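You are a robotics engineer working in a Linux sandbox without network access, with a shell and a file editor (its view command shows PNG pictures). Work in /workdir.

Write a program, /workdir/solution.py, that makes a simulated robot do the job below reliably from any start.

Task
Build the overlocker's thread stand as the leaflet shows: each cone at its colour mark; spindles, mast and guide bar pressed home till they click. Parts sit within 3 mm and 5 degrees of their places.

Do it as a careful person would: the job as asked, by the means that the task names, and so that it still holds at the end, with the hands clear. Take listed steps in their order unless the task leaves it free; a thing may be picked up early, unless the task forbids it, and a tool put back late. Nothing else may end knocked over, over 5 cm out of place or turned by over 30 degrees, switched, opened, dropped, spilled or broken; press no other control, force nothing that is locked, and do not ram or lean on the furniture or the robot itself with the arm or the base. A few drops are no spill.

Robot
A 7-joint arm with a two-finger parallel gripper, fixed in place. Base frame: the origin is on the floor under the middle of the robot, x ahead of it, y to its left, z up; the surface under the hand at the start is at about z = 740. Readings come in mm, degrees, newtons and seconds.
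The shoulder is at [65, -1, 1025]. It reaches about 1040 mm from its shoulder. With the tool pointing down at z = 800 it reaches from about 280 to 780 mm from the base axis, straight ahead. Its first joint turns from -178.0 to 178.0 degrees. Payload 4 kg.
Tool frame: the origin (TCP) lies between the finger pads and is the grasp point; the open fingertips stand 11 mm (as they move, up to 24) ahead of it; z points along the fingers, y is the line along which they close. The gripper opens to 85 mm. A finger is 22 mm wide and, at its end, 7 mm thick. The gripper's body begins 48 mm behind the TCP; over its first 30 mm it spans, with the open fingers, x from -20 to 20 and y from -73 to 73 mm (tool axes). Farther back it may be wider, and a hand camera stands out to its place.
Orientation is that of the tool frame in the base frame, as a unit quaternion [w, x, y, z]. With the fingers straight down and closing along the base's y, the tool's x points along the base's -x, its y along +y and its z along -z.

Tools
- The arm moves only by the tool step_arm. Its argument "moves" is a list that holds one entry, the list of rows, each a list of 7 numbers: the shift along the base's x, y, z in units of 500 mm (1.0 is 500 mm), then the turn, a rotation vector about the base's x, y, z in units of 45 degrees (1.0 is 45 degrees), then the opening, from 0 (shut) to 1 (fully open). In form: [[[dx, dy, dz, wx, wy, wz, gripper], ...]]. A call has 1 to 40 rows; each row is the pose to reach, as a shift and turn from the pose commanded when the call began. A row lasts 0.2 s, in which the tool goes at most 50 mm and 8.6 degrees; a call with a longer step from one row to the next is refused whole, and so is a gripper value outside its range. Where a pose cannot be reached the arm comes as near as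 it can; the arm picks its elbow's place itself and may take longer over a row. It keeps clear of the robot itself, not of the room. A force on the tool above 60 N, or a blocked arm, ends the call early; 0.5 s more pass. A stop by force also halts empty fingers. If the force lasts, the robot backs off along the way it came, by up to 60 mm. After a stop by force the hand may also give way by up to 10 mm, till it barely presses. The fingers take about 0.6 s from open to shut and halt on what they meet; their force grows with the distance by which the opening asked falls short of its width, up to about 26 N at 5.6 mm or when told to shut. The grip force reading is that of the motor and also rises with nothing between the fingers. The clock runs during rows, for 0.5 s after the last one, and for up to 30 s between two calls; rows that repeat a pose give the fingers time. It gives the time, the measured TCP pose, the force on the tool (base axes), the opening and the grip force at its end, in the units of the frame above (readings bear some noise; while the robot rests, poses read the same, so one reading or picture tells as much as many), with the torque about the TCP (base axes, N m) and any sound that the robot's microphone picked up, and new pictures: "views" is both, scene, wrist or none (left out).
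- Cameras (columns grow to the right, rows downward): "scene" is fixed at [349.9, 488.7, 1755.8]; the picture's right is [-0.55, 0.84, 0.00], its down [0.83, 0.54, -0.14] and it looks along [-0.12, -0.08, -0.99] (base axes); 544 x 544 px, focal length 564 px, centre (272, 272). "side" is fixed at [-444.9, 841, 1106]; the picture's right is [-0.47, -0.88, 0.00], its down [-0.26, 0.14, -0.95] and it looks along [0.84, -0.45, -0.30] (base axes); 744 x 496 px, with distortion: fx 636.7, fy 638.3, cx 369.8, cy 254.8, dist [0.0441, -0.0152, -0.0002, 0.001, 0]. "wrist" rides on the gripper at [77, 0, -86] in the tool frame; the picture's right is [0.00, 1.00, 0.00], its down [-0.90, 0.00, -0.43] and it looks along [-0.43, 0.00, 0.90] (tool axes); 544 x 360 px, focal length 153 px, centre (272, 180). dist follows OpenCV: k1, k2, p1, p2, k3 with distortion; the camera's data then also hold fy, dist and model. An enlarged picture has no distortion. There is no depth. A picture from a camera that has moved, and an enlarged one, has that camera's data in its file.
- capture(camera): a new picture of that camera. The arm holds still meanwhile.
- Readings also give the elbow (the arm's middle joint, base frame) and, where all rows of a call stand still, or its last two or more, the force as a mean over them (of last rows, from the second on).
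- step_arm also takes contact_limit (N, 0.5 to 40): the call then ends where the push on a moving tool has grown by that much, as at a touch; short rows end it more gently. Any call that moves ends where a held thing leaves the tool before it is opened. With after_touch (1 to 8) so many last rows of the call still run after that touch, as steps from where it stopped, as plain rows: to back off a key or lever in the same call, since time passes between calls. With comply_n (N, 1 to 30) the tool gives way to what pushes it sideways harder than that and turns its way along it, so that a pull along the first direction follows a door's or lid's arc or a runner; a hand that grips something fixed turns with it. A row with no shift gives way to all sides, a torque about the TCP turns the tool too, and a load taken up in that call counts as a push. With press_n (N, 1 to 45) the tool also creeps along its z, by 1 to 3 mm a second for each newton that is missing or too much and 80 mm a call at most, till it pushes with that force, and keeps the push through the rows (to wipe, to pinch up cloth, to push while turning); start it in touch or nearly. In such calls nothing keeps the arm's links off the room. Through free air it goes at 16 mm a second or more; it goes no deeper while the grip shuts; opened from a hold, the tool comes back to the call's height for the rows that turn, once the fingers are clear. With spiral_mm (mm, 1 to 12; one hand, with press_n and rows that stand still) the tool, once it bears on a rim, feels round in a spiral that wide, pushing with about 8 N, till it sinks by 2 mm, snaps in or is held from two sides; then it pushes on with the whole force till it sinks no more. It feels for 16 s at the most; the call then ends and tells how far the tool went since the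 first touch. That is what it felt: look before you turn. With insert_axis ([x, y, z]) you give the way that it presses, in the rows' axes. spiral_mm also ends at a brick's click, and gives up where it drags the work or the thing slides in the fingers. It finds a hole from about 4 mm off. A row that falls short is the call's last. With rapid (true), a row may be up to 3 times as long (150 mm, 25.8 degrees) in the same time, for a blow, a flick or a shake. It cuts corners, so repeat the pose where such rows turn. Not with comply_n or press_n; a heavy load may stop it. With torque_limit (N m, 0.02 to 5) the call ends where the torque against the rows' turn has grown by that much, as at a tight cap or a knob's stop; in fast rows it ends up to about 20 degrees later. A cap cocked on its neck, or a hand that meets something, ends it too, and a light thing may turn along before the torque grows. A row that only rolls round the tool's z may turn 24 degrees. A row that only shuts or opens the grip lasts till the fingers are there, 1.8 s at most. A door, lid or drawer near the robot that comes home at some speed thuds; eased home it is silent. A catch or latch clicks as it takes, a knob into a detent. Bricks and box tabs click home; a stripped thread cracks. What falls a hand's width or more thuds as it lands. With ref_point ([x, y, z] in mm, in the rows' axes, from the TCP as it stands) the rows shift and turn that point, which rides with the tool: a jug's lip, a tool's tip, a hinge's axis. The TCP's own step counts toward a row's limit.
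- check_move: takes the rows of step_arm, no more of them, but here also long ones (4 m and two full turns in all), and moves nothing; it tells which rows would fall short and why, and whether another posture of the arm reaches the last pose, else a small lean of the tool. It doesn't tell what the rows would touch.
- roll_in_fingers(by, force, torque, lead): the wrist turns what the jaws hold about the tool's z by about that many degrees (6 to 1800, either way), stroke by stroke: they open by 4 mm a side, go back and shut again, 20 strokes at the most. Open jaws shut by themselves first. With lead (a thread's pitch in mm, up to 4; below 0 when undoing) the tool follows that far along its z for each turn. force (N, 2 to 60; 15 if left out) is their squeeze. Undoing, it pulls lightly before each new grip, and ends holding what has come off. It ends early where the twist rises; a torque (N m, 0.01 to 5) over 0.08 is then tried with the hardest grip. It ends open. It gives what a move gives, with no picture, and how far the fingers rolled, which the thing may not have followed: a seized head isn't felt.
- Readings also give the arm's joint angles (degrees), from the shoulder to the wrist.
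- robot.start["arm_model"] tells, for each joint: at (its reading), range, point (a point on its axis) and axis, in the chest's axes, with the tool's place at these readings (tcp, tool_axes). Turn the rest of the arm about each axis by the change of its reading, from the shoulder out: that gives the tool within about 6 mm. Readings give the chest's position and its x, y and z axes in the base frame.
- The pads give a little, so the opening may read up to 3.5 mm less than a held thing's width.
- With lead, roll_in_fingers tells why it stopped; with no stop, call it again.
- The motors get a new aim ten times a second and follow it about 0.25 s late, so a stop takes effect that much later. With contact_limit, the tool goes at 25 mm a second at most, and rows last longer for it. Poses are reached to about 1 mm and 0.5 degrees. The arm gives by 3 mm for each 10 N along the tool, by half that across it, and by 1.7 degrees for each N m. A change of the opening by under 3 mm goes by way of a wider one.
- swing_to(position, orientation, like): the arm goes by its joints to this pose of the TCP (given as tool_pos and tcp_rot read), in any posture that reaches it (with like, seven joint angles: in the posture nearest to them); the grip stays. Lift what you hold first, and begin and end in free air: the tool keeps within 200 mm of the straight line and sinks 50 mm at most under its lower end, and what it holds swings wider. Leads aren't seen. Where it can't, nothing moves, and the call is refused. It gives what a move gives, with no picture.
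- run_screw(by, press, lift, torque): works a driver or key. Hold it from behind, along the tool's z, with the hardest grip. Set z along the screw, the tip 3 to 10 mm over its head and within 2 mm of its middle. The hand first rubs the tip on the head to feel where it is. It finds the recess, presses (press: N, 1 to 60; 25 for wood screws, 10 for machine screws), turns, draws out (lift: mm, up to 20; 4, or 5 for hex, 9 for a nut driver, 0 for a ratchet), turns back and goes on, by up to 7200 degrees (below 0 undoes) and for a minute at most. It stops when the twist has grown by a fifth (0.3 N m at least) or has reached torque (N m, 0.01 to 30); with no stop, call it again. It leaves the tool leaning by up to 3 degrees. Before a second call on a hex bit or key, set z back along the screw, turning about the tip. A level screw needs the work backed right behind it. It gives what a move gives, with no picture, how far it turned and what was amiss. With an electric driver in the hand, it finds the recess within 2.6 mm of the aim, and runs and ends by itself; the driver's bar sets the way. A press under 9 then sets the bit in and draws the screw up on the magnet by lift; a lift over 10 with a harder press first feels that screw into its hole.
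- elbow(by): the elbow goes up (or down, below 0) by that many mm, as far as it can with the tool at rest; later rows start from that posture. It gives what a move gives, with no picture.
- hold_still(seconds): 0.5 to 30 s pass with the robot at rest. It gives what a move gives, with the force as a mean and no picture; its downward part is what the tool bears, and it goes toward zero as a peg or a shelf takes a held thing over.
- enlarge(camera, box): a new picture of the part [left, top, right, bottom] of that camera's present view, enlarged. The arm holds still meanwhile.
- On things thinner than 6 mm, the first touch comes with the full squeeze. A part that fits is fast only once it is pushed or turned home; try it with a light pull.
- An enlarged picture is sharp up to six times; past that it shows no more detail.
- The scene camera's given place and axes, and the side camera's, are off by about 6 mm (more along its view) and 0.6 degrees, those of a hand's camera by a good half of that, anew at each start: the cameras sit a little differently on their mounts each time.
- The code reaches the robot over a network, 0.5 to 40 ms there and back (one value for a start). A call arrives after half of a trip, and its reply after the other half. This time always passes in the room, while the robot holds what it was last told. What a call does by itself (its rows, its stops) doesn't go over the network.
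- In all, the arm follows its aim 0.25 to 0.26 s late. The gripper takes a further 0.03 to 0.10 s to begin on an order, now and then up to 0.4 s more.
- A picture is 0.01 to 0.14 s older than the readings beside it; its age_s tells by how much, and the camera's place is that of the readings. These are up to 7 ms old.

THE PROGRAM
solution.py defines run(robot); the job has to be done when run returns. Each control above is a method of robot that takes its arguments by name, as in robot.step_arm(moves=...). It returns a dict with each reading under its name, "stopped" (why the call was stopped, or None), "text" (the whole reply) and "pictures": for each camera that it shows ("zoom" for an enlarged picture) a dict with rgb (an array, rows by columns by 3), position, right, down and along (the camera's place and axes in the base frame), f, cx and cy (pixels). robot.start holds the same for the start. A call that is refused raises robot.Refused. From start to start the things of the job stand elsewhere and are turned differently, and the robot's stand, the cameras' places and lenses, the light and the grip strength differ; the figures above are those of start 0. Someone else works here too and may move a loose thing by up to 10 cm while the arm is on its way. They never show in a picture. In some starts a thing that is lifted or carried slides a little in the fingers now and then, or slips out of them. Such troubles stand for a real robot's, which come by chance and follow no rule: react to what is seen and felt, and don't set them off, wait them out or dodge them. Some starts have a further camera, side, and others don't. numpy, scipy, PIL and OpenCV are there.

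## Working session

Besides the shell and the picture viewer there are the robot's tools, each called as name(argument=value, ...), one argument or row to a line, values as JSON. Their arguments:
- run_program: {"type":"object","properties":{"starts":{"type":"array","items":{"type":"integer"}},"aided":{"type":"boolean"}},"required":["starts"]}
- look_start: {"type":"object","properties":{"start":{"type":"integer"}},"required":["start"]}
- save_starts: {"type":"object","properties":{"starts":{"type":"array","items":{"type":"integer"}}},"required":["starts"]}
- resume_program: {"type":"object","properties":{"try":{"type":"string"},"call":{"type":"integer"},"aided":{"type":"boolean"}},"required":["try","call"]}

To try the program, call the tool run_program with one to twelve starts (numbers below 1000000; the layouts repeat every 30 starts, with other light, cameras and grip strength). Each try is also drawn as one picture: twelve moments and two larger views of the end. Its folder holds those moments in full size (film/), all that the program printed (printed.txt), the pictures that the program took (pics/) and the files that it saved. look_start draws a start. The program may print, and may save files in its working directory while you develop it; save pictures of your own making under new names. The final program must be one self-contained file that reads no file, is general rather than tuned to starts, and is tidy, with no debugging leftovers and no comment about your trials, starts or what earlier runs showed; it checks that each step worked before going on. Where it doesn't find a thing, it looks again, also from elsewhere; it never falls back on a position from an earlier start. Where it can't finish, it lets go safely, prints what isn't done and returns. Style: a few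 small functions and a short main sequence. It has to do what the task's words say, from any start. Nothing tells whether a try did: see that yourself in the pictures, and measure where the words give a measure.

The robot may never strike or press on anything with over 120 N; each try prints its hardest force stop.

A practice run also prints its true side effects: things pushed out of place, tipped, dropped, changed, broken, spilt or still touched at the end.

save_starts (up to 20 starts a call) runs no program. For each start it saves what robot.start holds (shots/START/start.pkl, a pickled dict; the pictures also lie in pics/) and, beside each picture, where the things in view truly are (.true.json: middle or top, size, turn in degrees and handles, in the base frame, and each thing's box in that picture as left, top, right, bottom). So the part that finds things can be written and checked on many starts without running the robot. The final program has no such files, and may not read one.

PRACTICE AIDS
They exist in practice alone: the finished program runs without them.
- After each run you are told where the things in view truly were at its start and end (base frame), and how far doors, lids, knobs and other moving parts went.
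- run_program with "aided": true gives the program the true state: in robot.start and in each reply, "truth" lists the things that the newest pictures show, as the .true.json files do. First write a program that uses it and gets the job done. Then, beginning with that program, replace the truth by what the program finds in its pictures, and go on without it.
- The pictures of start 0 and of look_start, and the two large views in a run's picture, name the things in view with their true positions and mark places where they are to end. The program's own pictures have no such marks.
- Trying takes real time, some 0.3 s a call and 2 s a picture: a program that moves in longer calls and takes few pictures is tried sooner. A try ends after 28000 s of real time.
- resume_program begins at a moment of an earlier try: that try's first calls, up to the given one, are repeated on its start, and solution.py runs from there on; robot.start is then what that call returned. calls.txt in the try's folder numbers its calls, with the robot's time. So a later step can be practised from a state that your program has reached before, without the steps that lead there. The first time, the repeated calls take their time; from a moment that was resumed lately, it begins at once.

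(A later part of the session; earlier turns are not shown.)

```bash
cd /workdir; ls; ls runs | tail -20; cat g.sh; cat mk.sh; wc -l src/*.py; cat dev/hook.py
```

```text
__pycache__
dev
g.sh
lay.py
mk.sh
pics
runs
shots
solution.py
src
start0
010_start18
010_start19
010_start9
011_start1
011_start17
011_start19
011_start2
012_start19
012_start2
013_start2
014_start2
015_start0
015_start3
016_start3
017_start4
017_start5
017_start6
017_start7
017_start8
017_start9
# summary of a run's log: troubles and oddities
for r in "$@"; do echo "== $r $(grep -c STEP runs/$r/out.txt) steps, $(grep -c ' press ' runs/$r/out.txt) presses, $(grep -c ' down ' runs/$r/out.txt) downs"; grep -E 'TROUBLE|SLID|!!|ASIDE|NOT|DONE|Error|recover' runs/$r/out.txt | grep -v 'heard: snap' | sed 's/  */ /g' | cut -c1-190 | head -${N:-16}; done
cd /workdir; cat src/*.py $1 dev/hook.py > solution.py; python3 -m py_compile solution.py; date
   61 src/10_geometry.py
   78 src/20_shapes.py
   36 src/30_hand.py
  143 src/40_vision.py
   94 src/50_arm.py
  339 src/60_bench.py
  373 src/70_steps.py
   27 src/90_main.py
 1151 total


# ---- dev hook
import pickle as _pk, sys as _sys, traceback as _tb, builtins as _bi
LIMIT=globals().get('LIMIT',760); _LOG=[]; _OUT=open('out.txt','w'); _N=[0]
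def print(*a):
    _bi.print(f'[{_N[0]}|{len(_LOG)}]',*a,file=_OUT,flush=True)
class _Rob:
    def __init__(s,r): s._r=r; s.start=r.start; s.Refused=r.Refused; s.last=None
    def __getattr__(s,n):
        f=getattr(s._r,n)
        def g(**k):
            if _N[0]>LIMIT: raise RuntimeError('watchdog')
            s.last=f(**k); _N[0]+=1
            t=[l for l in s.last['text'].split('\n') if any(w in l for w in ('heard','out of reach','left the tool','thud','click','block'))]
            if t: print('     !!',n,' / '.join(t)[:230])
            return s.last
        return g
_look=Arm.look
def _look2(self,*a,**k):
    p=_look(self,*a,**k); f=_sys._getframe(1); b=f.f_locals.get('bench') or f.f_locals.get('self')
    r=self.robot.last; pic=dict(r['pictures']['zoom']); pic['jpg']=cv2.imencode('.png',pic.pop('rgb'))[1]
    _LOG.append(dict(tag=f.f_code.co_name,call=_N[0],pic=pic,tool=self.tool,width=self.width,truth=r.get('truth'),C=self.correction,
        hold=getattr(b,'hold',None),held=getattr(getattr(b,'held',None),'kind',None),room=getattr(b,'room',None),white=getattr(b,'white',None),marks=getattr(b,'marks',None),
        things=[(t.kind,t.place,t.colour,t.built,t.quality) for t in getattr(b,'things',[])]))
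    return p
Arm.look=_look2
_recover=recover
def recover(b):
    k=b.held and b.held.kind
    try: _recover(b)
    finally:
        if k: print('   truth after',k,[(t['name'][-8:],apply(inv(b.base.place),t['centre']).round(),t['tilt']) for t in b.arm.robot.last.get('truth') or [] if k in t['name'].split()[-1] or t['tilt']>3])
_run=run
def run(robot):
    np.set_printoptions(precision=2,suppress=True,linewidth=160)
    try: _run(_Rob(robot))
    except Exception: print(_tb.format_exc()); _bi.print('CRASH',_tb.format_exc()[-300:])
    _pk.dump(dict(log=_LOG,start=robot.start),open('log.pkl','wb'))
```

```bash
cd /workdir; cat src/10_geometry.py src/20_shapes.py src/30_hand.py src/40_vision.py
```

```text
"""Builds the overlocker's thread stand: spindles, felt pads, adapters, cones, mast, guide bar.

Lengths are in mm, angles in degrees, poses are 4 x 4 matrices in the robot's base frame.
Parts are found by matching the edges of their shapes in the hand camera's pictures.
"""
import itertools
from dataclasses import dataclass

import cv2
import numpy as np
from scipy import fft, ndimage
from scipy.spatial.transform import Rotation

TABLE = 740
X, Y, Z = np.eye(3)
inv, norm = np.linalg.inv, np.linalg.norm


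class Trouble(Exception):
    """A step did not work out."""


# ---------------------------------------------------------------- geometry

def pose(place=(0, 0, 0), turn=(0, 0, 0)):
    """The pose with that origin and rotation vector."""
    T = np.eye(4)
    T[:3, :3] = Rotation.from_rotvec(np.array(turn, float), degrees=True).as_matrix()
    T[:3, 3] = place
    return T


def apply(T, points):
    return np.asarray(points, float) @ T[:3, :3].T + T[:3, 3]


def rotvec(T):
    return Rotation.from_matrix(T[:3, :3]).as_rotvec(degrees=True)


def bearing(v):
    return np.degrees(np.arctan2(v[1], v[0]))


def wrap(angle):
    return (angle + 180) % 360 - 180


def unit(v):
    return v / np.maximum(norm(v, axis=-1, keepdims=True), 1e-9)


def lean(T):
    """The angle between a pose's z axis and the vertical."""
    return np.degrees(np.arccos(np.clip(T[2, 2], -1, 1)))


def raised(T, by):
    return pose(by * Z) @ T


# ---------------------------------------------------------------- shapes
# An edge is a row of (point, tangent, normal of one face, normal of the other face).

def circle(r, z, faces=((0, 1), (0, 1)), x=0, y=0):
    """A level rim; its faces' normals are given as (outward, upward)."""
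    a = np.linspace(0, 2 * np.pi, int(20 + 1.5 * r), endpoint=False)
    out = np.c_[np.cos(a), np.sin(a), 0 * a]
    return np.stack([out * r + (x, y, z), np.cross(Z, out)] + [out * s + Z * u for s, u in faces], 1)


def line(a, b, faces=(Z, Z), spacing=8):
    a, b = np.array(a, float), np.array(b, float)
    count = int(6 + norm(b - a) / spacing)
    return np.array([[a + (b - a) * t, unit(b - a), *faces] for t in (np.arange(count) + 1) / (count + 1)])


def rectangle(w, d, z, x=0, y=0, normal=Z):
    corners = [(x + i * w / 2, y + j * d / 2, z) for i, j in ((-1, -1), (1, -1), (1, 1), (-1, 1))]
    return np.vstack([line(corners[k - 1], corners[k], (normal, normal)) for k in range(4)])


def cuboid(w, d, h, spacing=8):
    size, edges = np.array([w, d, h]) / 2, []
    for (a, b, c), i, j in itertools.product(((X, Y, Z), (Y, Z, X), (Z, X, Y)), (-1, 1), (-1, 1)):
        middle = (i * b + j * c) * size + h / 2 * Z
        edges.append(line(middle - a * size, middle + a * size, (i * b, j * c), spacing))
    return np.vstack(edges)


class Shape:
    """A part in its own frame: origin in the middle of its foot, z up as it stands when built in."""

    def __init__(self, size, edges, flanks=()):
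        self.size, self.edges, self.round = np.array(size, float), np.vstack(edges), len(flanks) > 0
        self.flanks = np.array([(r0 + (r1 - r0) * t, z0 + (z1 - z0) * t, (r1 - r0) / (z1 - z0), side)
                                for r0, z0, r1, z1 in flanks for side in (-1, 1)
                                for t in np.linspace(0.1, 0.9, int(3 + (z1 - z0) / 4))]).reshape(-1, 4)

    def outline(self, eye):
        """Points and tangents of the edges and silhouettes that face an eye in the part's frame."""
        points, tangents = self.edges[:, 0], self.edges[:, 1]
        facing = (np.einsum('nkj,nj->nk', self.edges[:, 2:], unit(eye - points)) > 0.03).any(1)
        r, z, slope, side = self.flanks.T
        cos = (r + slope * (eye[2] - z)) / max(norm(eye[:2]), 1e-6)
        a = np.arctan2(eye[1], eye[0]) + side * np.arccos(np.clip(cos, -1, 1))
        out, seen = np.c_[np.cos(a), np.sin(a), 0 * a], abs(cos) < 0.9
        return (np.vstack([points[facing], (out * r[:, None] + Z * z[:, None])[seen]]),
                np.vstack([tangents[facing], unit(out * slope[:, None] + Z)[seen]]))

    def corners(self):
        return np.array(list(itertools.product((-0.5, 0.5), (-0.5, 0.5), (0, 1)))) * self.size


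TOP, FOOT, UNDER = ((0, 1), (1, 0)), ((0, -1), (1, 0)), ((0, -1), (0, -1))
HOLES = (-124, -50, 50, 124)
BASE_TOP, MARK_Y = 24, -34.2
SHAPES = {
    'base': Shape((320, 80, BASE_TOP),
                  [rectangle(320, 80, BASE_TOP), rectangle(14.4, 10.4, BASE_TOP)]
                  + [circle(5.2, BASE_TOP, x=x) for x in HOLES]
                  + [rectangle(40, 10, BASE_TOP + 0.3, x, MARK_Y) for x in HOLES]),
    'leaflet': Shape((427, 3, 298), [line(a, b, (-Y, -Y)) for a, b in itertools.pairwise(
        ((-213.5, 0, 298), (-213.5, 0, 0), (213.5, 0, 0), (213.5, 0, 298)))]),
    'block': Shape((80, 80, 22), [rectangle(80, 80, 22)]
                   + [circle(6, 22, x=x, y=y) for x in (-24, 24) for y in (-24, 24)]),
    'spindle': Shape((10, 10, 74), [circle(4.05, 73.7, TOP), circle(4.9, 0.3, FOOT)], [(5, 1, 5, 70)]),
    'pad': Shape((54, 54, 8), [circle(27, 8, TOP), circle(27, 0, FOOT), circle(6, 7)], [(27, 0, 27, 8)]),
    'adapter': Shape((38, 38, 34),
                     [circle(12.5, 34, TOP), circle(5.5, 34), circle(19, 0, FOOT), circle(5.5, 0, UNDER)],
                     [(19, 0, 19, 13), (19, 13, 12.5, 34)]),
    'cone': Shape((52, 52, 108), [circle(12.3, 108, TOP), circle(6.9, 108), circle(19.6, 98, ((1, 0), (1, 0))),
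                                  circle(25, 0, FOOT)], [(26, 10, 19.5, 97)]),
    'mast': Shape((14, 10, 250), [cuboid(14, 10, 250, spacing=40)]),
    'bar': Shape((280, 18, 20), [cuboid(280, 18, 10), rectangle(32, 18, 19.5)]
                 + [circle(6.3, 10.3, x=x) for x in HOLES]),
}


# ---------------------------------------------------------------- the hand's form

def fingertip(opening):
    """How far the fingertips stand ahead of the TCP."""
    return np.interp(opening, (0, 15, 38, 54, 70, 85), (24, 24.2, 22.9, 20.3, 15.8, 10.6))


def hand_boxes(opening):
    """Boxes (low corner, high corner) in the tool frame that hold the hand."""
    h, tip = opening / 2, fingertip(opening)
    finger = np.array([((-11, h, tip - 38), (11, h + 7.5, tip)),
                       ((-8, h, tip - 38), (8, h + 14, tip - 7)),
                       ((-19, h, tip - 50), (19, h + 24, tip - 37)),
                       ((-19, 0.7 * h, tip - 62), (19, h + 32, tip - 46)),
                       ((-19, 0.4 * h, -55), (19, h / 2 + 50, tip - 60))])
    body = [((-20, -30, -95), (20, 30, -48)), ((-20, -70, -95), (20, 70, -55)), ((-38, -38, -142), (38, 38, -86)),
            ((-58, -20, -112), (-30, 20, -68)), ((-42, -42, -330), (42, 42, -142)),
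            ((38, -46, -162), (92, 46, -138)), ((66, -16, -112), (103, 16, -72))]
    return np.vstack([finger, np.sort(finger * (1, -1, 1), axis=1), body])


def box_points(boxes, spacing=8):
    """Points on the boxes' faces."""
    points = []
    for low, high in boxes:
        grid = np.array(list(itertools.product(*(np.linspace(a, b, int((b - a) / spacing) + 2)
                                                 for a, b in zip(low, high)))))
        points.append(grid[((grid == low) | (grid == high)).any(1)])
    return np.vstack(points)


def hand_pose(place, heading, tilt):
    """The closing axis level, the camera's side toward heading, the fingers tilted that way from straight down."""
    return pose(place, heading * Z) @ pose(turn=180 * X) @ pose(turn=tilt * Y)


# ---------------------------------------------------------------- pictures

def camera_pose(data):
    T = np.eye(4)
    T[:3, :3] = Rotation.from_matrix(np.array([data['right'], data['down'], data['along']]).T).as_matrix()
    T[:3, 3] = data['position']
    return T


class Picture:
    """A picture with its camera's pose; screens are boxes (pose, low corner, high corner) that hide things."""

    def __init__(self, data, correction=np.eye(4), screens=()):
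        self.given = camera_pose(data)
        self.camera = self.given @ correction
        self.f, self.centre = data['f'], np.array([data['cx'], data['cy']])
        self.screens = list(screens)
        self.rgb = cv2.GaussianBlur(np.asarray(data['rgb'], np.float32), (0, 0), 0.8)
        self.slopes = np.gradient(self.rgb, axis=(1, 0))

    def project(self, points, camera=None):
        local = apply(inv(self.camera if camera is None else camera), points)
        return local[..., :2] / np.maximum(local[..., 2:], 1) * self.f + self.centre

    def read(self, image, pixels):
        pixels = np.atleast_2d(pixels - 0.5).astype(np.float32)
        return cv2.remap(image, pixels[..., 0], pixels[..., 1], cv2.INTER_LINEAR, borderMode=cv2.BORDER_REPLICATE)

    def shows(self, points):
        """Which points lie within the picture and behind no screen."""
        pixels = self.project(points)
        shown = ((pixels > 3) & (pixels < np.array(self.rgb.shape[1::-1]) - 3)).all(-1)
        for place, low, high in self.screens:
            eye = apply(inv(place), self.camera[:3, 3])
            rays = apply(inv(place), points) - eye + 1e-6
            a, b = (low - eye) / rays, (high - eye) / rays
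            shown &= np.minimum(a, b).max(-1).clip(0) > np.maximum(a, b).min(-1).clip(None, 1)
        return shown

    def colour(self, points):
        """The median colour at those of the points that it shows."""
        points = points[self.shows(points)]
        return np.median(self.read(self.rgb, self.project(points)[None])[0], 0) if len(points) else np.full(3, np.nan)

    def pixel_size(self, point):
        return apply(inv(self.camera), point)[2] / self.f

    def edges_near(self, pixels, normals, reach):
        """For each pixel, how far along its normal the best edge lies, and whether there is one."""
        steps = np.arange(-int(2 * reach) - 1, int(2 * reach) + 2) / 2
        grid = pixels[:, None] + steps[:, None] * normals[:, None]
        gx, gy = (self.read(slope, grid) for slope in self.slopes)
        nx, ny = normals.T[:, :, None, None]
        across, along = norm(gx * nx + gy * ny, axis=2), norm(gx * ny - gy * nx, axis=2)
        before, here, after = across[:, :-2], across[:, 1:-1], across[:, 2:]
        floor = 1.2 + 0.012 * norm(self.read(self.rgb, grid), axis=2)
        good = (here >= before) & (here >= after) & (across > np.maximum(floor, 1.8 * along))[:, 1:-1]
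        best = np.argmax(good * np.sqrt(here) / (1 + (steps[1:-1] / reach) ** 2), axis=1)
        before, here, after, good = (v[np.arange(len(best)), best] for v in (before, here, after, good))
        return steps[best + 1] + 0.25 * (after - before) / np.maximum(2 * here - before - after, 1e-6) * good, good


def fit(pictures, shape, model, spread, reach):
    """Moves a shape till its outline lies on the pictures' edges.

    model(x, picture) gives the camera's and the shape's pose; x starts at 0, and spread is how far each
    entry may be off. Returns x, the share of the shown outline that met an edge, and the share shown.
    """
    x, spread = np.zeros(len(spread)), np.array(spread, float)
    for width in (reach, reach, reach / 2, reach / 2, reach / 4, 0, 0, 0):
        rows, gaps, tolerances, shown, total = [], [], [], 0, 0
        for picture in pictures:
            def pixels(values, points):
                camera, place = model(values, picture)
                return picture.project(apply(place, points), camera)

            camera, place = model(x, picture)
            points, tangents = shape.outline(apply(inv(place), camera[:3, 3]))
            seen = picture.shows(apply(picture.camera @ inv(camera) @ place, points))
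            shown, total, points, tangents = shown + seen.sum(), total + len(seen), points[seen], tangents[seen]
            if not seen.any():
                continue
            at, size = pixels(x, points), picture.pixel_size(apply(place, points.mean(0)))
            normals = unit(pixels(x, points + 0.1 * tangents) - at)[:, ::-1] * (1, -1)
            gap, good = picture.edges_near(at, normals, max(width / size, 0.6 / size, 2))
            slopes = [((pixels(x + 0.01 * step, points) - at) * normals).sum(1) * 100 for step in np.eye(len(x))]
            rows.append(np.array(slopes).T[good])
            gaps.append(gap[good])
            tolerances.append(np.full(good.sum(), max(0.4 * width / size, 0.25 / size, 0.6)))
        if sum(map(len, gaps)) < 8:
            return x, 0.0, shown / total
        rows, gaps, tolerances, change = np.vstack(rows), np.hstack(gaps), np.hstack(tolerances), 0 * x
        for _ in range(5):
            weights = 0.3 / (1 + ((gaps - rows @ change) / tolerances) ** 2) ** 2
            change = np.linalg.solve(rows.T * weights @ rows + np.diag(spread ** -2),
                                     rows.T * weights @ gaps - x / spread ** 2)
        x = x + change
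    return x, np.sum(abs(gaps - rows @ change) < 2 * tolerances) / shown, shown / total


def fit_resting(picture, shape, guess, reach=4):
    """Refines the pose of a thing that can only shift and turn on the level."""
    middle = apply(guess, shape.size[2] / 2 * Z)

    def place(x):
        return pose(middle + (x[0], x[1], 0), x[2] * Z) @ pose(-middle) @ guess

    turn = 1e-3 if shape.round and lean(guess) % 179 < 1 else 5
    x, quality, shown = fit([picture], shape, lambda x, p: (p.camera, place(x)), (10, 10, turn), reach)
    return place(x), quality, shown


def propose(picture, shape, rest, level, window, half, angles, count):
    """The likeliest poses of a shape in a window, by correlating edge directions on the level of its top.

    window is a level pose on the table, half its half size, rest the shape's pose relative to the table.
    """
    cell = max(1.3, picture.pixel_size(window[:3, 3]))
    xs, ys = (np.arange(-h, h, cell) for h in np.add(half, max(shape.size) / 2))
    grid = apply(window, np.stack([*np.meshgrid(xs, ys), np.full((len(ys), len(xs)), level)], -1))
    flat = cv2.GaussianBlur(np.log(picture.read(picture.rgb, picture.project(grid)) + 15), (0, 0), 0.8)
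    gy, gx = np.gradient(flat, axis=(0, 1))
    shown = picture.shows(grid[::4, ::4]).repeat(4, 0).repeat(4, 1)[:len(ys), :len(xs)]
    field = ((gx + 1j * gy) ** 2).sum(2) / ((gx ** 2 + gy ** 2).sum(2) + 0.002) * shown
    size = [fft.next_fast_len(n) for n in field.shape]
    spectrum, scores = fft.fft2(field.astype(np.complex64), size), np.full(field.shape, -1.0)
    turns, middle = np.zeros(field.shape), pose(-apply(rest, shape.size[2] / 2 * Z) * (1, 1, 0)) @ rest
    for angle in angles:
        place = pose(turn=angle * Z) @ middle
        points, tangents = shape.outline(apply(inv(place), 3000 * Z))
        points, tangents = apply(place, points), tangents @ place[:3, :3].T
        near = (abs(points[:, 2] - level) < 12) & (abs(tangents[:, 2]) < 0.5)
        kernel, (columns, rows) = np.zeros(size, np.complex64), np.round(points[near, :2] / cell).astype(int).T
        np.add.at(kernel, (rows, columns), -(tangents[near] @ (1, 1j, 0)) ** 2 / near.sum())
        score = fft.ifft2(spectrum * np.conj(fft.fft2(kernel))).real[:len(ys), :len(xs)]
        turns[score > scores] = angle
        scores = np.maximum(scores, score)
    scores *= np.outer(abs(ys) <= half[1], abs(xs) <= half[0])
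    rows, columns = np.nonzero((scores == ndimage.maximum_filter(scores, int(14 / cell))) & (scores > 0.25))
    return [window @ pose((xs[columns[k]], ys[rows[k]], 0), turns[rows[k], columns[k]] * Z) @ middle
            for k in np.argsort(-scores[rows, columns])[:count]]
```

```bash
cd /workdir; cat src/50_arm.py src/60_bench.py
```

```text
# ---------------------------------------------------------------- the arm

class Arm:
    """The robot's controls in terms of poses."""

    def __init__(self, robot):
        self.robot, self.opening, self.clicked, self.correction = robot, 85, False, np.eye(4)
        self.note(robot.start)
        self.wrist_data = robot.start['pictures']['wrist']
        self.mount = inv(self.tool) @ camera_pose(self.wrist_data)
        model = robot.start['arm_model']
        shoulder, elbow, wrist = np.array(model['point'])[[1, 3, 5]]
        self.shoulder = np.add(robot.start['chest position'], [*model['point'][0][:2], shoulder[2]])
        self.links = norm(elbow - shoulder), norm(wrist - elbow), norm(model['tcp'] - wrist)

    def note(self, reply, aim=None):
        """Takes in a reply's readings, and the pose that is now commanded if that is known."""
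        self.reply, self.width, self.force = reply, reply['grip_width'], np.array(reply['wrist_force'])
        self.tool = pose(reply['tool_pos'])
        self.tool[:3, :3] = Rotation.from_quat(np.roll(reply['tcp_rot'], -1)).as_matrix()
        self.aim = self.tool if aim is None or reply['stopped'] or 'out of reach' in reply['text'] else aim
        self.clicked |= any(word in str(reply.get('heard')) for word in ('snap', 'click'))
        return bool(reply['stopped'])

    def outward(self, point):
        return bearing(point - self.shoulder)

    def twist(self, T):
        """How far the camera's side of the hand is turned from straight outward."""
        return wrap(bearing(T[:3, 1]) + 90 - self.outward(T[:3, 3]))

    def reaches(self, T, bend=15):
        """Whether the arm gets to T with its elbow up and its wrist bent down by at least that much."""
        upper, fore, hand = self.links
        way = T[:3, 3] - hand * T[:3, 2] - self.shoulder
        length, out = norm(way), unit(way * (1, 1, 0))
        if not (280 < length < upper + fore - 10 and way @ out > 150):
            return False
        drop = np.arccos((fore ** 2 + length ** 2 - upper ** 2) / (2 * fore * length)) - np.arcsin(way[2] / length)
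        return (T[:3, 2] @ (-out * np.sin(drop) - Z * np.cos(drop)) > np.sin(np.radians(bend))
                and abs(self.twist(T)) < 166)

    def follow(self, waypoints, step=40, **options):
        """Moves straight from pose to pose; tells whether it was stopped."""
        path, last = [], self.aim
        for T in waypoints:
            shift, turn = T[:3, 3] - last[:3, 3], rotvec(T @ inv(last))
            count = int(max(norm(shift) / step, norm(turn) / 7)) + 1
            for k in range(1, count + 1):
                path.append(pose(turn=turn * k / count) @ last)
                path[-1][:3, 3] = last[:3, 3] + shift * k / count
            last = T
        while path:
            count = next((k for k, T in enumerate(path[:39]) if norm(rotvec(T @ inv(self.aim))) > 150), 39)
            chunk, path = path[:count], path[count:]
            rows = [[*(T[:3, 3] - self.aim[:3, 3]) / 500, *rotvec(T @ inv(self.aim)) / 45, self.opening / 85]
                    for T in chunk + chunk[-1:]]
            if self.note(self.robot.step_arm(moves=[np.array(rows).tolist()], views='none', **options), chunk[-1]):
                return True
        return False

    def settle(self, T):
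        """Goes the short way to T, and takes out what is then left between it and the measured pose."""
        for _ in range(3):
            if self.follow([T @ inv(self.tool) @ self.aim]) or self.is_at(T, 0.4):
                return

    def is_at(self, T, within):
        return norm(T[:3, 3] - self.tool[:3, 3]) < within and norm(rotvec(T @ inv(self.tool))) < 0.7 * within

    def grip(self, opening):
        self.opening = float(np.clip(opening, 0, 85))
        self.follow([self.aim])

    def swing(self, T):
        """Goes to T in an upright posture."""
        like = [self.outward(T[:3, 3]), 15, 0, 100, 0, 50, 0]
        turn = np.roll(Rotation.from_matrix(T[:3, :3]).as_quat(), 1)
        self.note(self.robot.swing_to(position=T[:3, 3].tolist(), orientation=turn.tolist(), like=like))

    def look(self, points):
        """An enlarged picture of these points from the hand camera."""
        data = self.wrist_data
        size = np.array(data['rgb'].shape[1::-1])
        local = apply(inv(self.tool @ self.mount @ self.correction), points)
        pixels = local[:, :2] / np.maximum(local[:, 2:], 20) * data['f'] + (data['cx'], data['cy'])
        pixels = np.clip(pixels, 0, size)
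        half = size / 2 * np.clip(np.max(np.ptp(pixels, axis=0) / size), 1 / 6, 0.9)
        middle = np.clip((pixels.min(0) + pixels.max(0)) / 2, half, size - half)
        reply = self.robot.enlarge(camera='wrist', box=[int(v) for v in (*(middle - half), *(middle + half))])
        hand = [(self.tool, *box) for box in hand_boxes(self.width - 2.5)[:-3]]
        return Picture(reply['pictures']['zoom'], self.correction, hand)


# ---------------------------------------------------------------- what is where

def lying(radius, roll=0, pitch=0):
    return pose(radius * Z) @ pose(turn=(90 + pitch) * X) @ pose(turn=roll * Z)


# How each kind rests on the table: (pose, level of its clearest edges, turns to try).
RESTS = {
    'base': [(pose(), BASE_TOP, np.arange(0, 360, 2))],
    'block': [(pose(), 22, np.arange(0, 90, 5))],
    'pad': [(pose(), 8, [0])],
    'adapter': [(pose(), 34, [0])],
    'cone': [(pose(), 108, [0])],
    'mast': [(lying(5), 10, np.arange(0, 180, 1.5))],
    'bar': [(pose(), 10, np.arange(0, 180, 1.5))],
}
# Where a kind's colour is read, and the range of (brightness, red over green, blue over green) it lies in.
TINTS = {
    'base': (line((-150, 20, 24), (150, 20, 24)), (-9, -9, -9), (9, 9, 9)),
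    'block': (circle(12, 22), (-1.2, 0.1, -0.7), (0.5, 0.5, -0.1)),
    'spindle': (circle(2, 74), (-1.2, -0.12, -0.12), (1, 0.12, 0.2)),
    'pad': (circle(17, 8), (-1.7, -0.12, -0.06), (-0.4, 0.12, 0.2)),
    'adapter': (circle(9, 34), (-1.5, -1.2, -0.9), (0.3, -0.2, -0.12)),
    'cone': (circle(9.5, 108), (-0.7, -0.12, -0.17), (1, 0.15, 0.12)),
    'mast': (line((0, 5, 0), (0, 5, 250)), (-1.6, -0.2, -0.25), (1, 0.2, 0.25)),
    'bar': (line((-110, 0, 10), (110, 0, 10)), (-0.5, -0.12, -0.17), (1, 0.15, 0.12)),
}
WALL_BEHIND_LEAFLET, LEAFLET_LEAN = 108, 12.8


@dataclass(eq=False)
class Thing:
    kind: str
    place: np.ndarray
    quality: float = 1
    colour: int = None
    built: bool = False

    @property
    def shape(self):
        return SHAPES[self.kind]

    @property
    def middle(self):
        return apply(self.place, self.shape.size[2] / 2 * Z)

    @property
    def top(self):
        return apply(self.place, self.shape.corners())[:, 2].max()

    def gap(self, points):
        """How far points are from the column under this thing's top; height counts threefold."""
        size = self.shape.size
        if self.shape.round and lean(self.place) < 20:
            radius = size[0] / 2
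            if self.kind == 'cone':
                radius = np.interp(points[:, 2] - self.place[2, 3], (10, 99, 101), (26.3, 19.5, 12.3))
            beside = norm((points - self.middle)[:, :2], axis=1) - radius
        else:
            level = abs(self.place[2, :3]) < 0.7
            beside = (abs((points - self.middle) @ self.place[:3, :3]) - size / 2)[:, level].max(1)
        return np.maximum(beside, 3 * (points[:, 2] - self.top))


class Bench:
    """What stands on the table, and the ways to look at it and to move over it."""

    def __init__(self, arm):
        self.arm, self.things, self.white, self.marks = arm, [], None, None
        self.base = self.room = self.held = self.hold = self.grasp = None
        self.blocked, self.mast_foot_left = [], False

    def of(self, kind, built=False):
        return [thing for thing in self.things if thing.kind == kind and thing.built == built]

    def tint(self, picture, points):
        """(brightness, red over green, blue over green) as logarithms, against the base's colour."""
        r, g, b = np.log((picture.colour(points) + 1) / self.white)
        return np.array([(r + g + b) / 3, r - g, b - g])

    def room_gap(self, points):
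        """How far points are from the table, the leaflet and the wall."""
        x, y, z = apply(inv(self.room), points).T
        leaflet = np.max([z * np.tan(np.radians(LEAFLET_LEAN)) - y, abs(x) - 215, z - 300], axis=0)
        return np.min([3 * z, leaflet, WALL_BEHIND_LEAFLET - y], axis=0)

    def clearance(self, points, skip=None):
        near = [t for t in self.things if t is not skip and t is not self.held
                and norm((t.middle - points[0])[:2]) < 250 + max(t.shape.size[:2]) / 2]
        return min([self.room_gap(points).min()] + [thing.gap(points).min() for thing in near])

    # ---- moving

    def safe_height(self, *tools):
        """The TCP's height at which the hand and its load pass over everything."""
        hang = [27]
        if self.held:
            hang += [T[2, 3] - apply(T @ self.hold, self.held.shape.corners())[:, 2].min() for T in tools]
        return max([self.room[2, 3] + 108] + [t.top for t in self.things if t is not self.held]) + max(hang) + 30

    def travel(self, goal):
        """Up, over by a lane well in front of the leaflet, and down to the goal."""
        start = self.arm.aim
        height = self.safe_height(start, goal)
        up, over = (raised(T, max(0, height - T[2, 3])) for T in (start, goal))
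        way = [up, over, goal]
        if norm(over[:3, 3] - up[:3, 3]) > 100 or norm(rotvec(goal @ inv(start))) > 30:
            lane = [pose(-self.room[:3, 1] * max(0, apply(inv(self.room), T[:3, 3])[1] + 110)) @ T for T in (up, over)]
            ends = np.array([(*T[:3, 3], self.arm.twist(T), np.degrees(np.arctan2(T[2, 0], -T[2, 2]))) for T in lane])
            between = [hand_pose(place, self.arm.outward(place) + twist, tilt)
                       for *place, twist, tilt in np.linspace(*ends, 4)[1:3]]
            way[1:1] = lane[0], *between, lane[1]
        way = [T for before, T in zip([start] + way, way) if abs(T - before).max() > 1e-3]
        if self.arm.follow(way) or not self.arm.is_at(goal, 6):
            raise Trouble('the arm was stopped on its way')

    def straighten_arm(self):
        """If the elbow has wandered or the wrist has flipped, swings back upright, high over the table's front."""
        joints = self.arm.reply['joint angles']
        if abs(joints[2]) > 30 or abs(joints[4]) > 90:
            print('  STRAIGHTEN', joints)
            place = apply(self.room, (-100, -230, 0)) + (self.safe_height() + 50 - self.room[2, 3]) * Z
            T = hand_pose(place, self.arm.outward(place), 5)
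            try:
                self.travel(T)
            finally:
                self.arm.swing(T)
                print('   ->', self.arm.reply['joint angles'])

    def go_look(self, point, distance, turn=0, tilts=(15, 20, 10, 25, 5, 30, 35, 40)):
        """Brings the hand camera to that distance from a point, with a free view of it."""
        hand = box_points(hand_boxes(self.arm.opening), 20)
        for extra, side, tilt in itertools.product((0, 40, 80, 120), (0, 30, -30, 60, -60), tilts):
            T = hand_pose((0, 0, 0), bearing(self.room[:3, 1]) + turn + side, tilt)
            T[:3, 3] = point - apply(T, self.arm.mount[:3, 3] + unit(np.array([-0.15, 0, 1])) * (distance + extra))
            if (self.arm.reaches(T) and self.arm.reaches(raised(T, max(0, self.safe_height(T) - T[2, 3])))
                    and self.clearance(apply(T, hand)) > 25):
                return self.travel(T)
        raise Trouble('no view of that spot is within reach')

    # ---- looking

    def recognise(self, picture, kind, guess, known=False):
        """The thing of that kind near a guessed pose, if outline and colour agree."""
        place, quality, shown = fit_resting(picture, SHAPES[kind], guess)
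        spot, low, high = TINTS[kind]
        tint = self.tint(picture, apply(place, spot[:, 0]))
        if known:
            return Thing(kind, place, quality) if quality > 0.55 and shown > 0.35 else None
        if quality < 0.62 or shown < 0.8 or not np.all((low < tint) & (tint < high)):
            return None
        thing = Thing(kind, place, quality)
        if kind == 'cone':
            thread = self.tint(picture, apply(place, circle(16, 99)[:, 0]))
            thing.colour = int(np.argmin(norm(self.marks - thread, axis=1)))
        return thing

    def notice(self, picture, spot, half, kinds):
        """Brings what is known of these kinds round a spot up to date; what isn't seen again becomes doubtful."""
        window = pose((*spot[:2], self.room[2, 3]), rotvec(self.room))
        kept = [t for t in self.things if t.built]
        loose = [t for t in self.things if not t.built]
        for thing in loose:
            if (thing.kind in kinds and (abs(apply(inv(window), thing.middle)[:2]) < half).all()
                    and picture.shows(apply(thing.place, thing.shape.corners())).all()):
                again = self.recognise(picture, thing.kind, thing.place, known=True)
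                thing.place, thing.quality = (again.place, again.quality + 0.05) if again else (thing.place, 0)
        for kind in kinds:
            for rest, level, angles in RESTS[kind]:
                guesses = propose(picture, SHAPES[kind], rest, level, window, half, angles, 6)
                loose += filter(None, (self.recognise(picture, kind, guess) for guess in guesses))
        for thing in sorted(loose, key=lambda t: (t.quality == 0, t.kind == 'pad', t.kind == 'mast', -t.quality)):
            if self.is_possible(thing, kept):
                kept.append(thing)
        self.things = kept

    def is_possible(self, thing, others):
        """Whether a thing could be where it seems to be, beside the others."""
        core = apply(thing.place, thing.shape.corners() * (0.6, 0.6, 1))
        core = np.vstack([core, thing.middle]) * (1, 1, 0) + (self.room[2, 3] + 1) * Z
        rivals = [t for t in others if {t.kind, thing.kind} != {'spindle', 'block'}]
        alike = sum((t.kind, t.colour) == (thing.kind, thing.colour) for t in others)
        most = 1 if thing.kind not in ('spindle', 'pad', 'adapter') else 8 if thing.quality else 4
        return alike < most and self.room_gap(core).min() > 0 and all(t.gap(core).min() > 0 for t in rivals)

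    def count_spindles(self, picture, block):
        """Notes in which of the block's holes a spindle stands."""
        spot, low, high = TINTS['spindle']
        for place in (block.place @ pose((x, y, 4)) for x in (-24, 24) for y in (-24, 24)):
            if picture.shows(apply(place, spot[:, 0])).all():
                self.things = [t for t in self.things if t.kind != 'spindle' or norm((t.place - place)[:3, 3]) > 20]
                tint = self.tint(picture, apply(place, spot[:, 0]))
                if np.all((low < tint) & (tint < high)):
                    self.things.append(Thing('spindle', place))

    def scan(self, spot, turn=0):
        """Looks at the table round a spot."""
        spot = np.array([*spot[:2], self.room[2, 3]])
        self.straighten_arm()
        self.go_look(spot, 360, turn)
        picture = self.arm.look(spot + circle(160, 0)[:, 0])
        self.notice(picture, spot, (190, 160), ('block', 'pad', 'adapter', 'cone', 'mast', 'bar'))
        for block in self.of('block'):
            self.count_spindles(picture, block)

    def survey_spots(self):
        return self.on_table([(-270, -30), (-270, -220), (0, -230), (270, -220), (270, -30)])

    def on_table(self, spots):
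        """Points on the table, given sideways from the base's middle and backward from the leaflet's foot."""
        across = apply(inv(self.room), self.base.middle)[0]
        return apply(self.room, [(across + x, y, 0) for x, y in spots])

    def free_spot(self, away_from):
        """A level pose on the bare table in front of the base, as far from all things as may be."""
        spots = self.on_table(itertools.product(range(-280, 281, 20), range(-280, -159, 20)))
        room = np.min([t.gap(spots) - t.shape.size[2] * (lean(t.place) < 45) / 4 for t in self.things], axis=0)
        merit = room.clip(None, 80) + norm((spots - away_from)[:, :2], axis=1).clip(None, 200) / 4
        return pose(spots[np.argmax(merit)], rotvec(self.room))

    def find(self, kind, colour):
        """The loose things of that kind and colour; looks for them till there is one."""
        def wanted():
            return [t for t in self.of(kind) if t.colour == colour]

        spots = [*(t.middle for t in wanted()), *self.survey_spots()]
        for turn, spot in itertools.product((0, 50, -50), spots):
            if any(t.quality for t in wanted()):
                return [t for t in wanted() if t.quality]
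            self.scan(spot, turn)
        raise Trouble(f'no loose {kind} is to be seen')

    def check_base(self, slot=0, share=1.1):
        """Measures the base anew, from that share of its length round a slot; tells whether it is still there."""
        shape = SHAPES['base']
        picture = self.arm.look(apply(self.base.place, shape.corners() * (share, 1.1, 1) + slot * 0.6 * X))
        parts = [(t.place, t.shape) for t in self.things if t.built and t is not self.base]
        if self.held:
            parts.append((self.arm.tool @ self.hold, self.held.shape))
        picture.screens += [(place, *shape.corners()[[0, -1]]) for place, shape in parts]
        place, quality, shown = fit_resting(picture, shape, self.base.place, 3)
        print('  base', apply(inv(self.base.place) @ place, slot * X)[:2] - (slot, 0), round(quality, 2), round(shown, 2))
        if quality > 0.6:
            self.move_base(place)
        return quality > 0.6 or shown < 0.05

    def find_base(self):
        """Makes sure of the base's place, and searches round it if it has been moved."""
        if not self.check_base():
            picture = self.arm.look(apply(self.base.place, rectangle(520, 280, BASE_TOP)[:, 0]))
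            last, (place, quality) = self.base.place, best_base(picture, self.base.place, (130, 130))
            self.move_base(place if quality else last)
            if not self.check_base():
                self.move_base(last)
                raise Trouble('the base is not to be seen')

    def move_base(self, place):
        for thing in self.things:
            if thing.built and thing is not self.base:
                thing.place = place @ inv(self.base.place) @ thing.place
        self.base.place = place


def best_base(picture, window, half):
    """The best match for the base in a window, and its quality."""
    shape = SHAPES['base']
    fits = [fit_resting(picture, shape, guess, 6) for guess in propose(picture, shape, *RESTS['base'][0][:2], window,
                                                                     half, RESTS['base'][0][2], 3)]
    return max(((place, quality * shown) for place, quality, shown in fits), key=lambda f: f[1], default=(None, 0))


def spot_base(arm):
    """The base's rough pose, from the scene camera; the arm moves aside if it is in the way."""
    for side in (0, -35, 70, -105):
        if side:
            out = arm.outward(arm.tool[:3, 3]) + side
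            arm.swing(hand_pose(apply(pose(arm.shoulder + 60 * Z, out * Z), 380 * X), out, 10))
        picture = Picture(arm.robot.capture(camera='scene')['pictures']['scene'])
        eye, along = picture.camera[:3, 3], picture.camera[:3, 2]
        window = pose(eye + along * (TABLE - eye[2]) / along[2])
        place, quality = best_base(picture, window, (400, 400))
        if quality > 0.55:
            return place
    raise Trouble('the base is not to be seen')


def find_leaflet(picture, base):
    """The level pose at the middle of the leaflet's foot: paper just inside its outline, none outside."""
    leaning, shape = pose(2 * Z, -LEAFLET_LEAN * X), SHAPES['leaflet']
    rim = np.vstack([line((-210, 0, 0), (210, 0, 0))[:, 0], *(line((x, 0, 0), (x, 0, 90), spacing=3)[:, 0]
                                                              for x in (-213.5, 213.5))])
    inward = np.where(rim[:, 2:] > 0, -np.sign(rim[:, :1]) * X, Z)
    shifts = np.array(list(itertools.product(range(-240, 241, 3), range(42, 130, 2), [0])))
    red, green, blue = np.moveaxis(picture.rgb + 1, 2, 0)
    white = picture.colour(apply(base, TINTS['base'][0][:, 0]))
    paper = np.clip(np.minimum(green / white[1], blue / white[2]), 0.3, 0.85).astype(np.float32)
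    scores = {}
    for turn in range(-8, 9, 2):
        room = base @ pose(turn=turn * Z)
        inner, outer = (picture.read(paper, picture.project(apply(room, apply(leaning, rim + side * inward)
                                                                  + shifts[:, None]))) for side in (3, -4))
        contrast = (inner - outer).mean(1)
        scores[contrast.max()] = room @ pose(shifts[contrast.argmax()])
    print('  leaflet', max(scores))
    if max(scores) < 0.1:
        raise Trouble('the leaflet is not to be seen')
    return fit_resting(picture, shape, scores[max(scores)] @ leaning, 3)[0] @ inv(leaning)


def set_up(arm):
    """Finds base and leaflet, calibrates the hand camera on the base, and reads the colour marks."""
    bench, shape = Bench(arm), SHAPES['base']
    base = spot_base(arm)
    bench.room = base @ pose(45 * Y)
    arm.swing(hand_pose(apply(base, (0, -200, 280)), bearing(base[:3, 1]), 20))
    arm.grip(85)
    bench.go_look(apply(base, (0, 0, 0)), 380)
    overview = arm.look(apply(base, [(-260, -90, 0), (260, -90, 0), (-330, 130, 150), (330, 130, 150)]))
    base, quality = best_base(overview, base, (120, 120))
    if quality < 0.35:
        raise Trouble('the hand camera does not find the base')
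    pictures = [overview]
    for turn, tilts, distance in ((0, (5, 10, 15, 20), 260), (65, (25,), 240), (-65, (25,), 240), (0, (30, 25), 220)):
        bench.go_look(apply(base, BASE_TOP * Z), distance, turn, tilts)
        pictures.append(arm.look(apply(base, shape.corners() * 1.1)))
    x, quality, _ = fit(pictures, shape, lambda x, p: (p.given @ pose(x[:3], x[3:6]), base @ pose(x[6:9], x[9] * Z)),
                        (4, 4, 8, 0.5, 0.5, 0.5, 10, 10, 1, 2), 10)
    if quality < 0.7:
        raise Trouble('the hand camera could not be calibrated')
    arm.correction, base = pose(x[:3], x[3:6]), base @ pose(x[6:9], x[9] * Z)
    overview.camera = overview.given @ arm.correction
    bench.base = Thing('base', base, built=True)
    bench.things.append(bench.base)
    bench.white = overview.colour(apply(base, TINTS['base'][0][:, 0]))
    bench.marks = np.array([bench.tint(overview, apply(base, circle(3, BASE_TOP, x=x, y=MARK_Y)[:, 0])) for x in HOLES])
    bench.room = find_leaflet(overview, base)
    return bench
```

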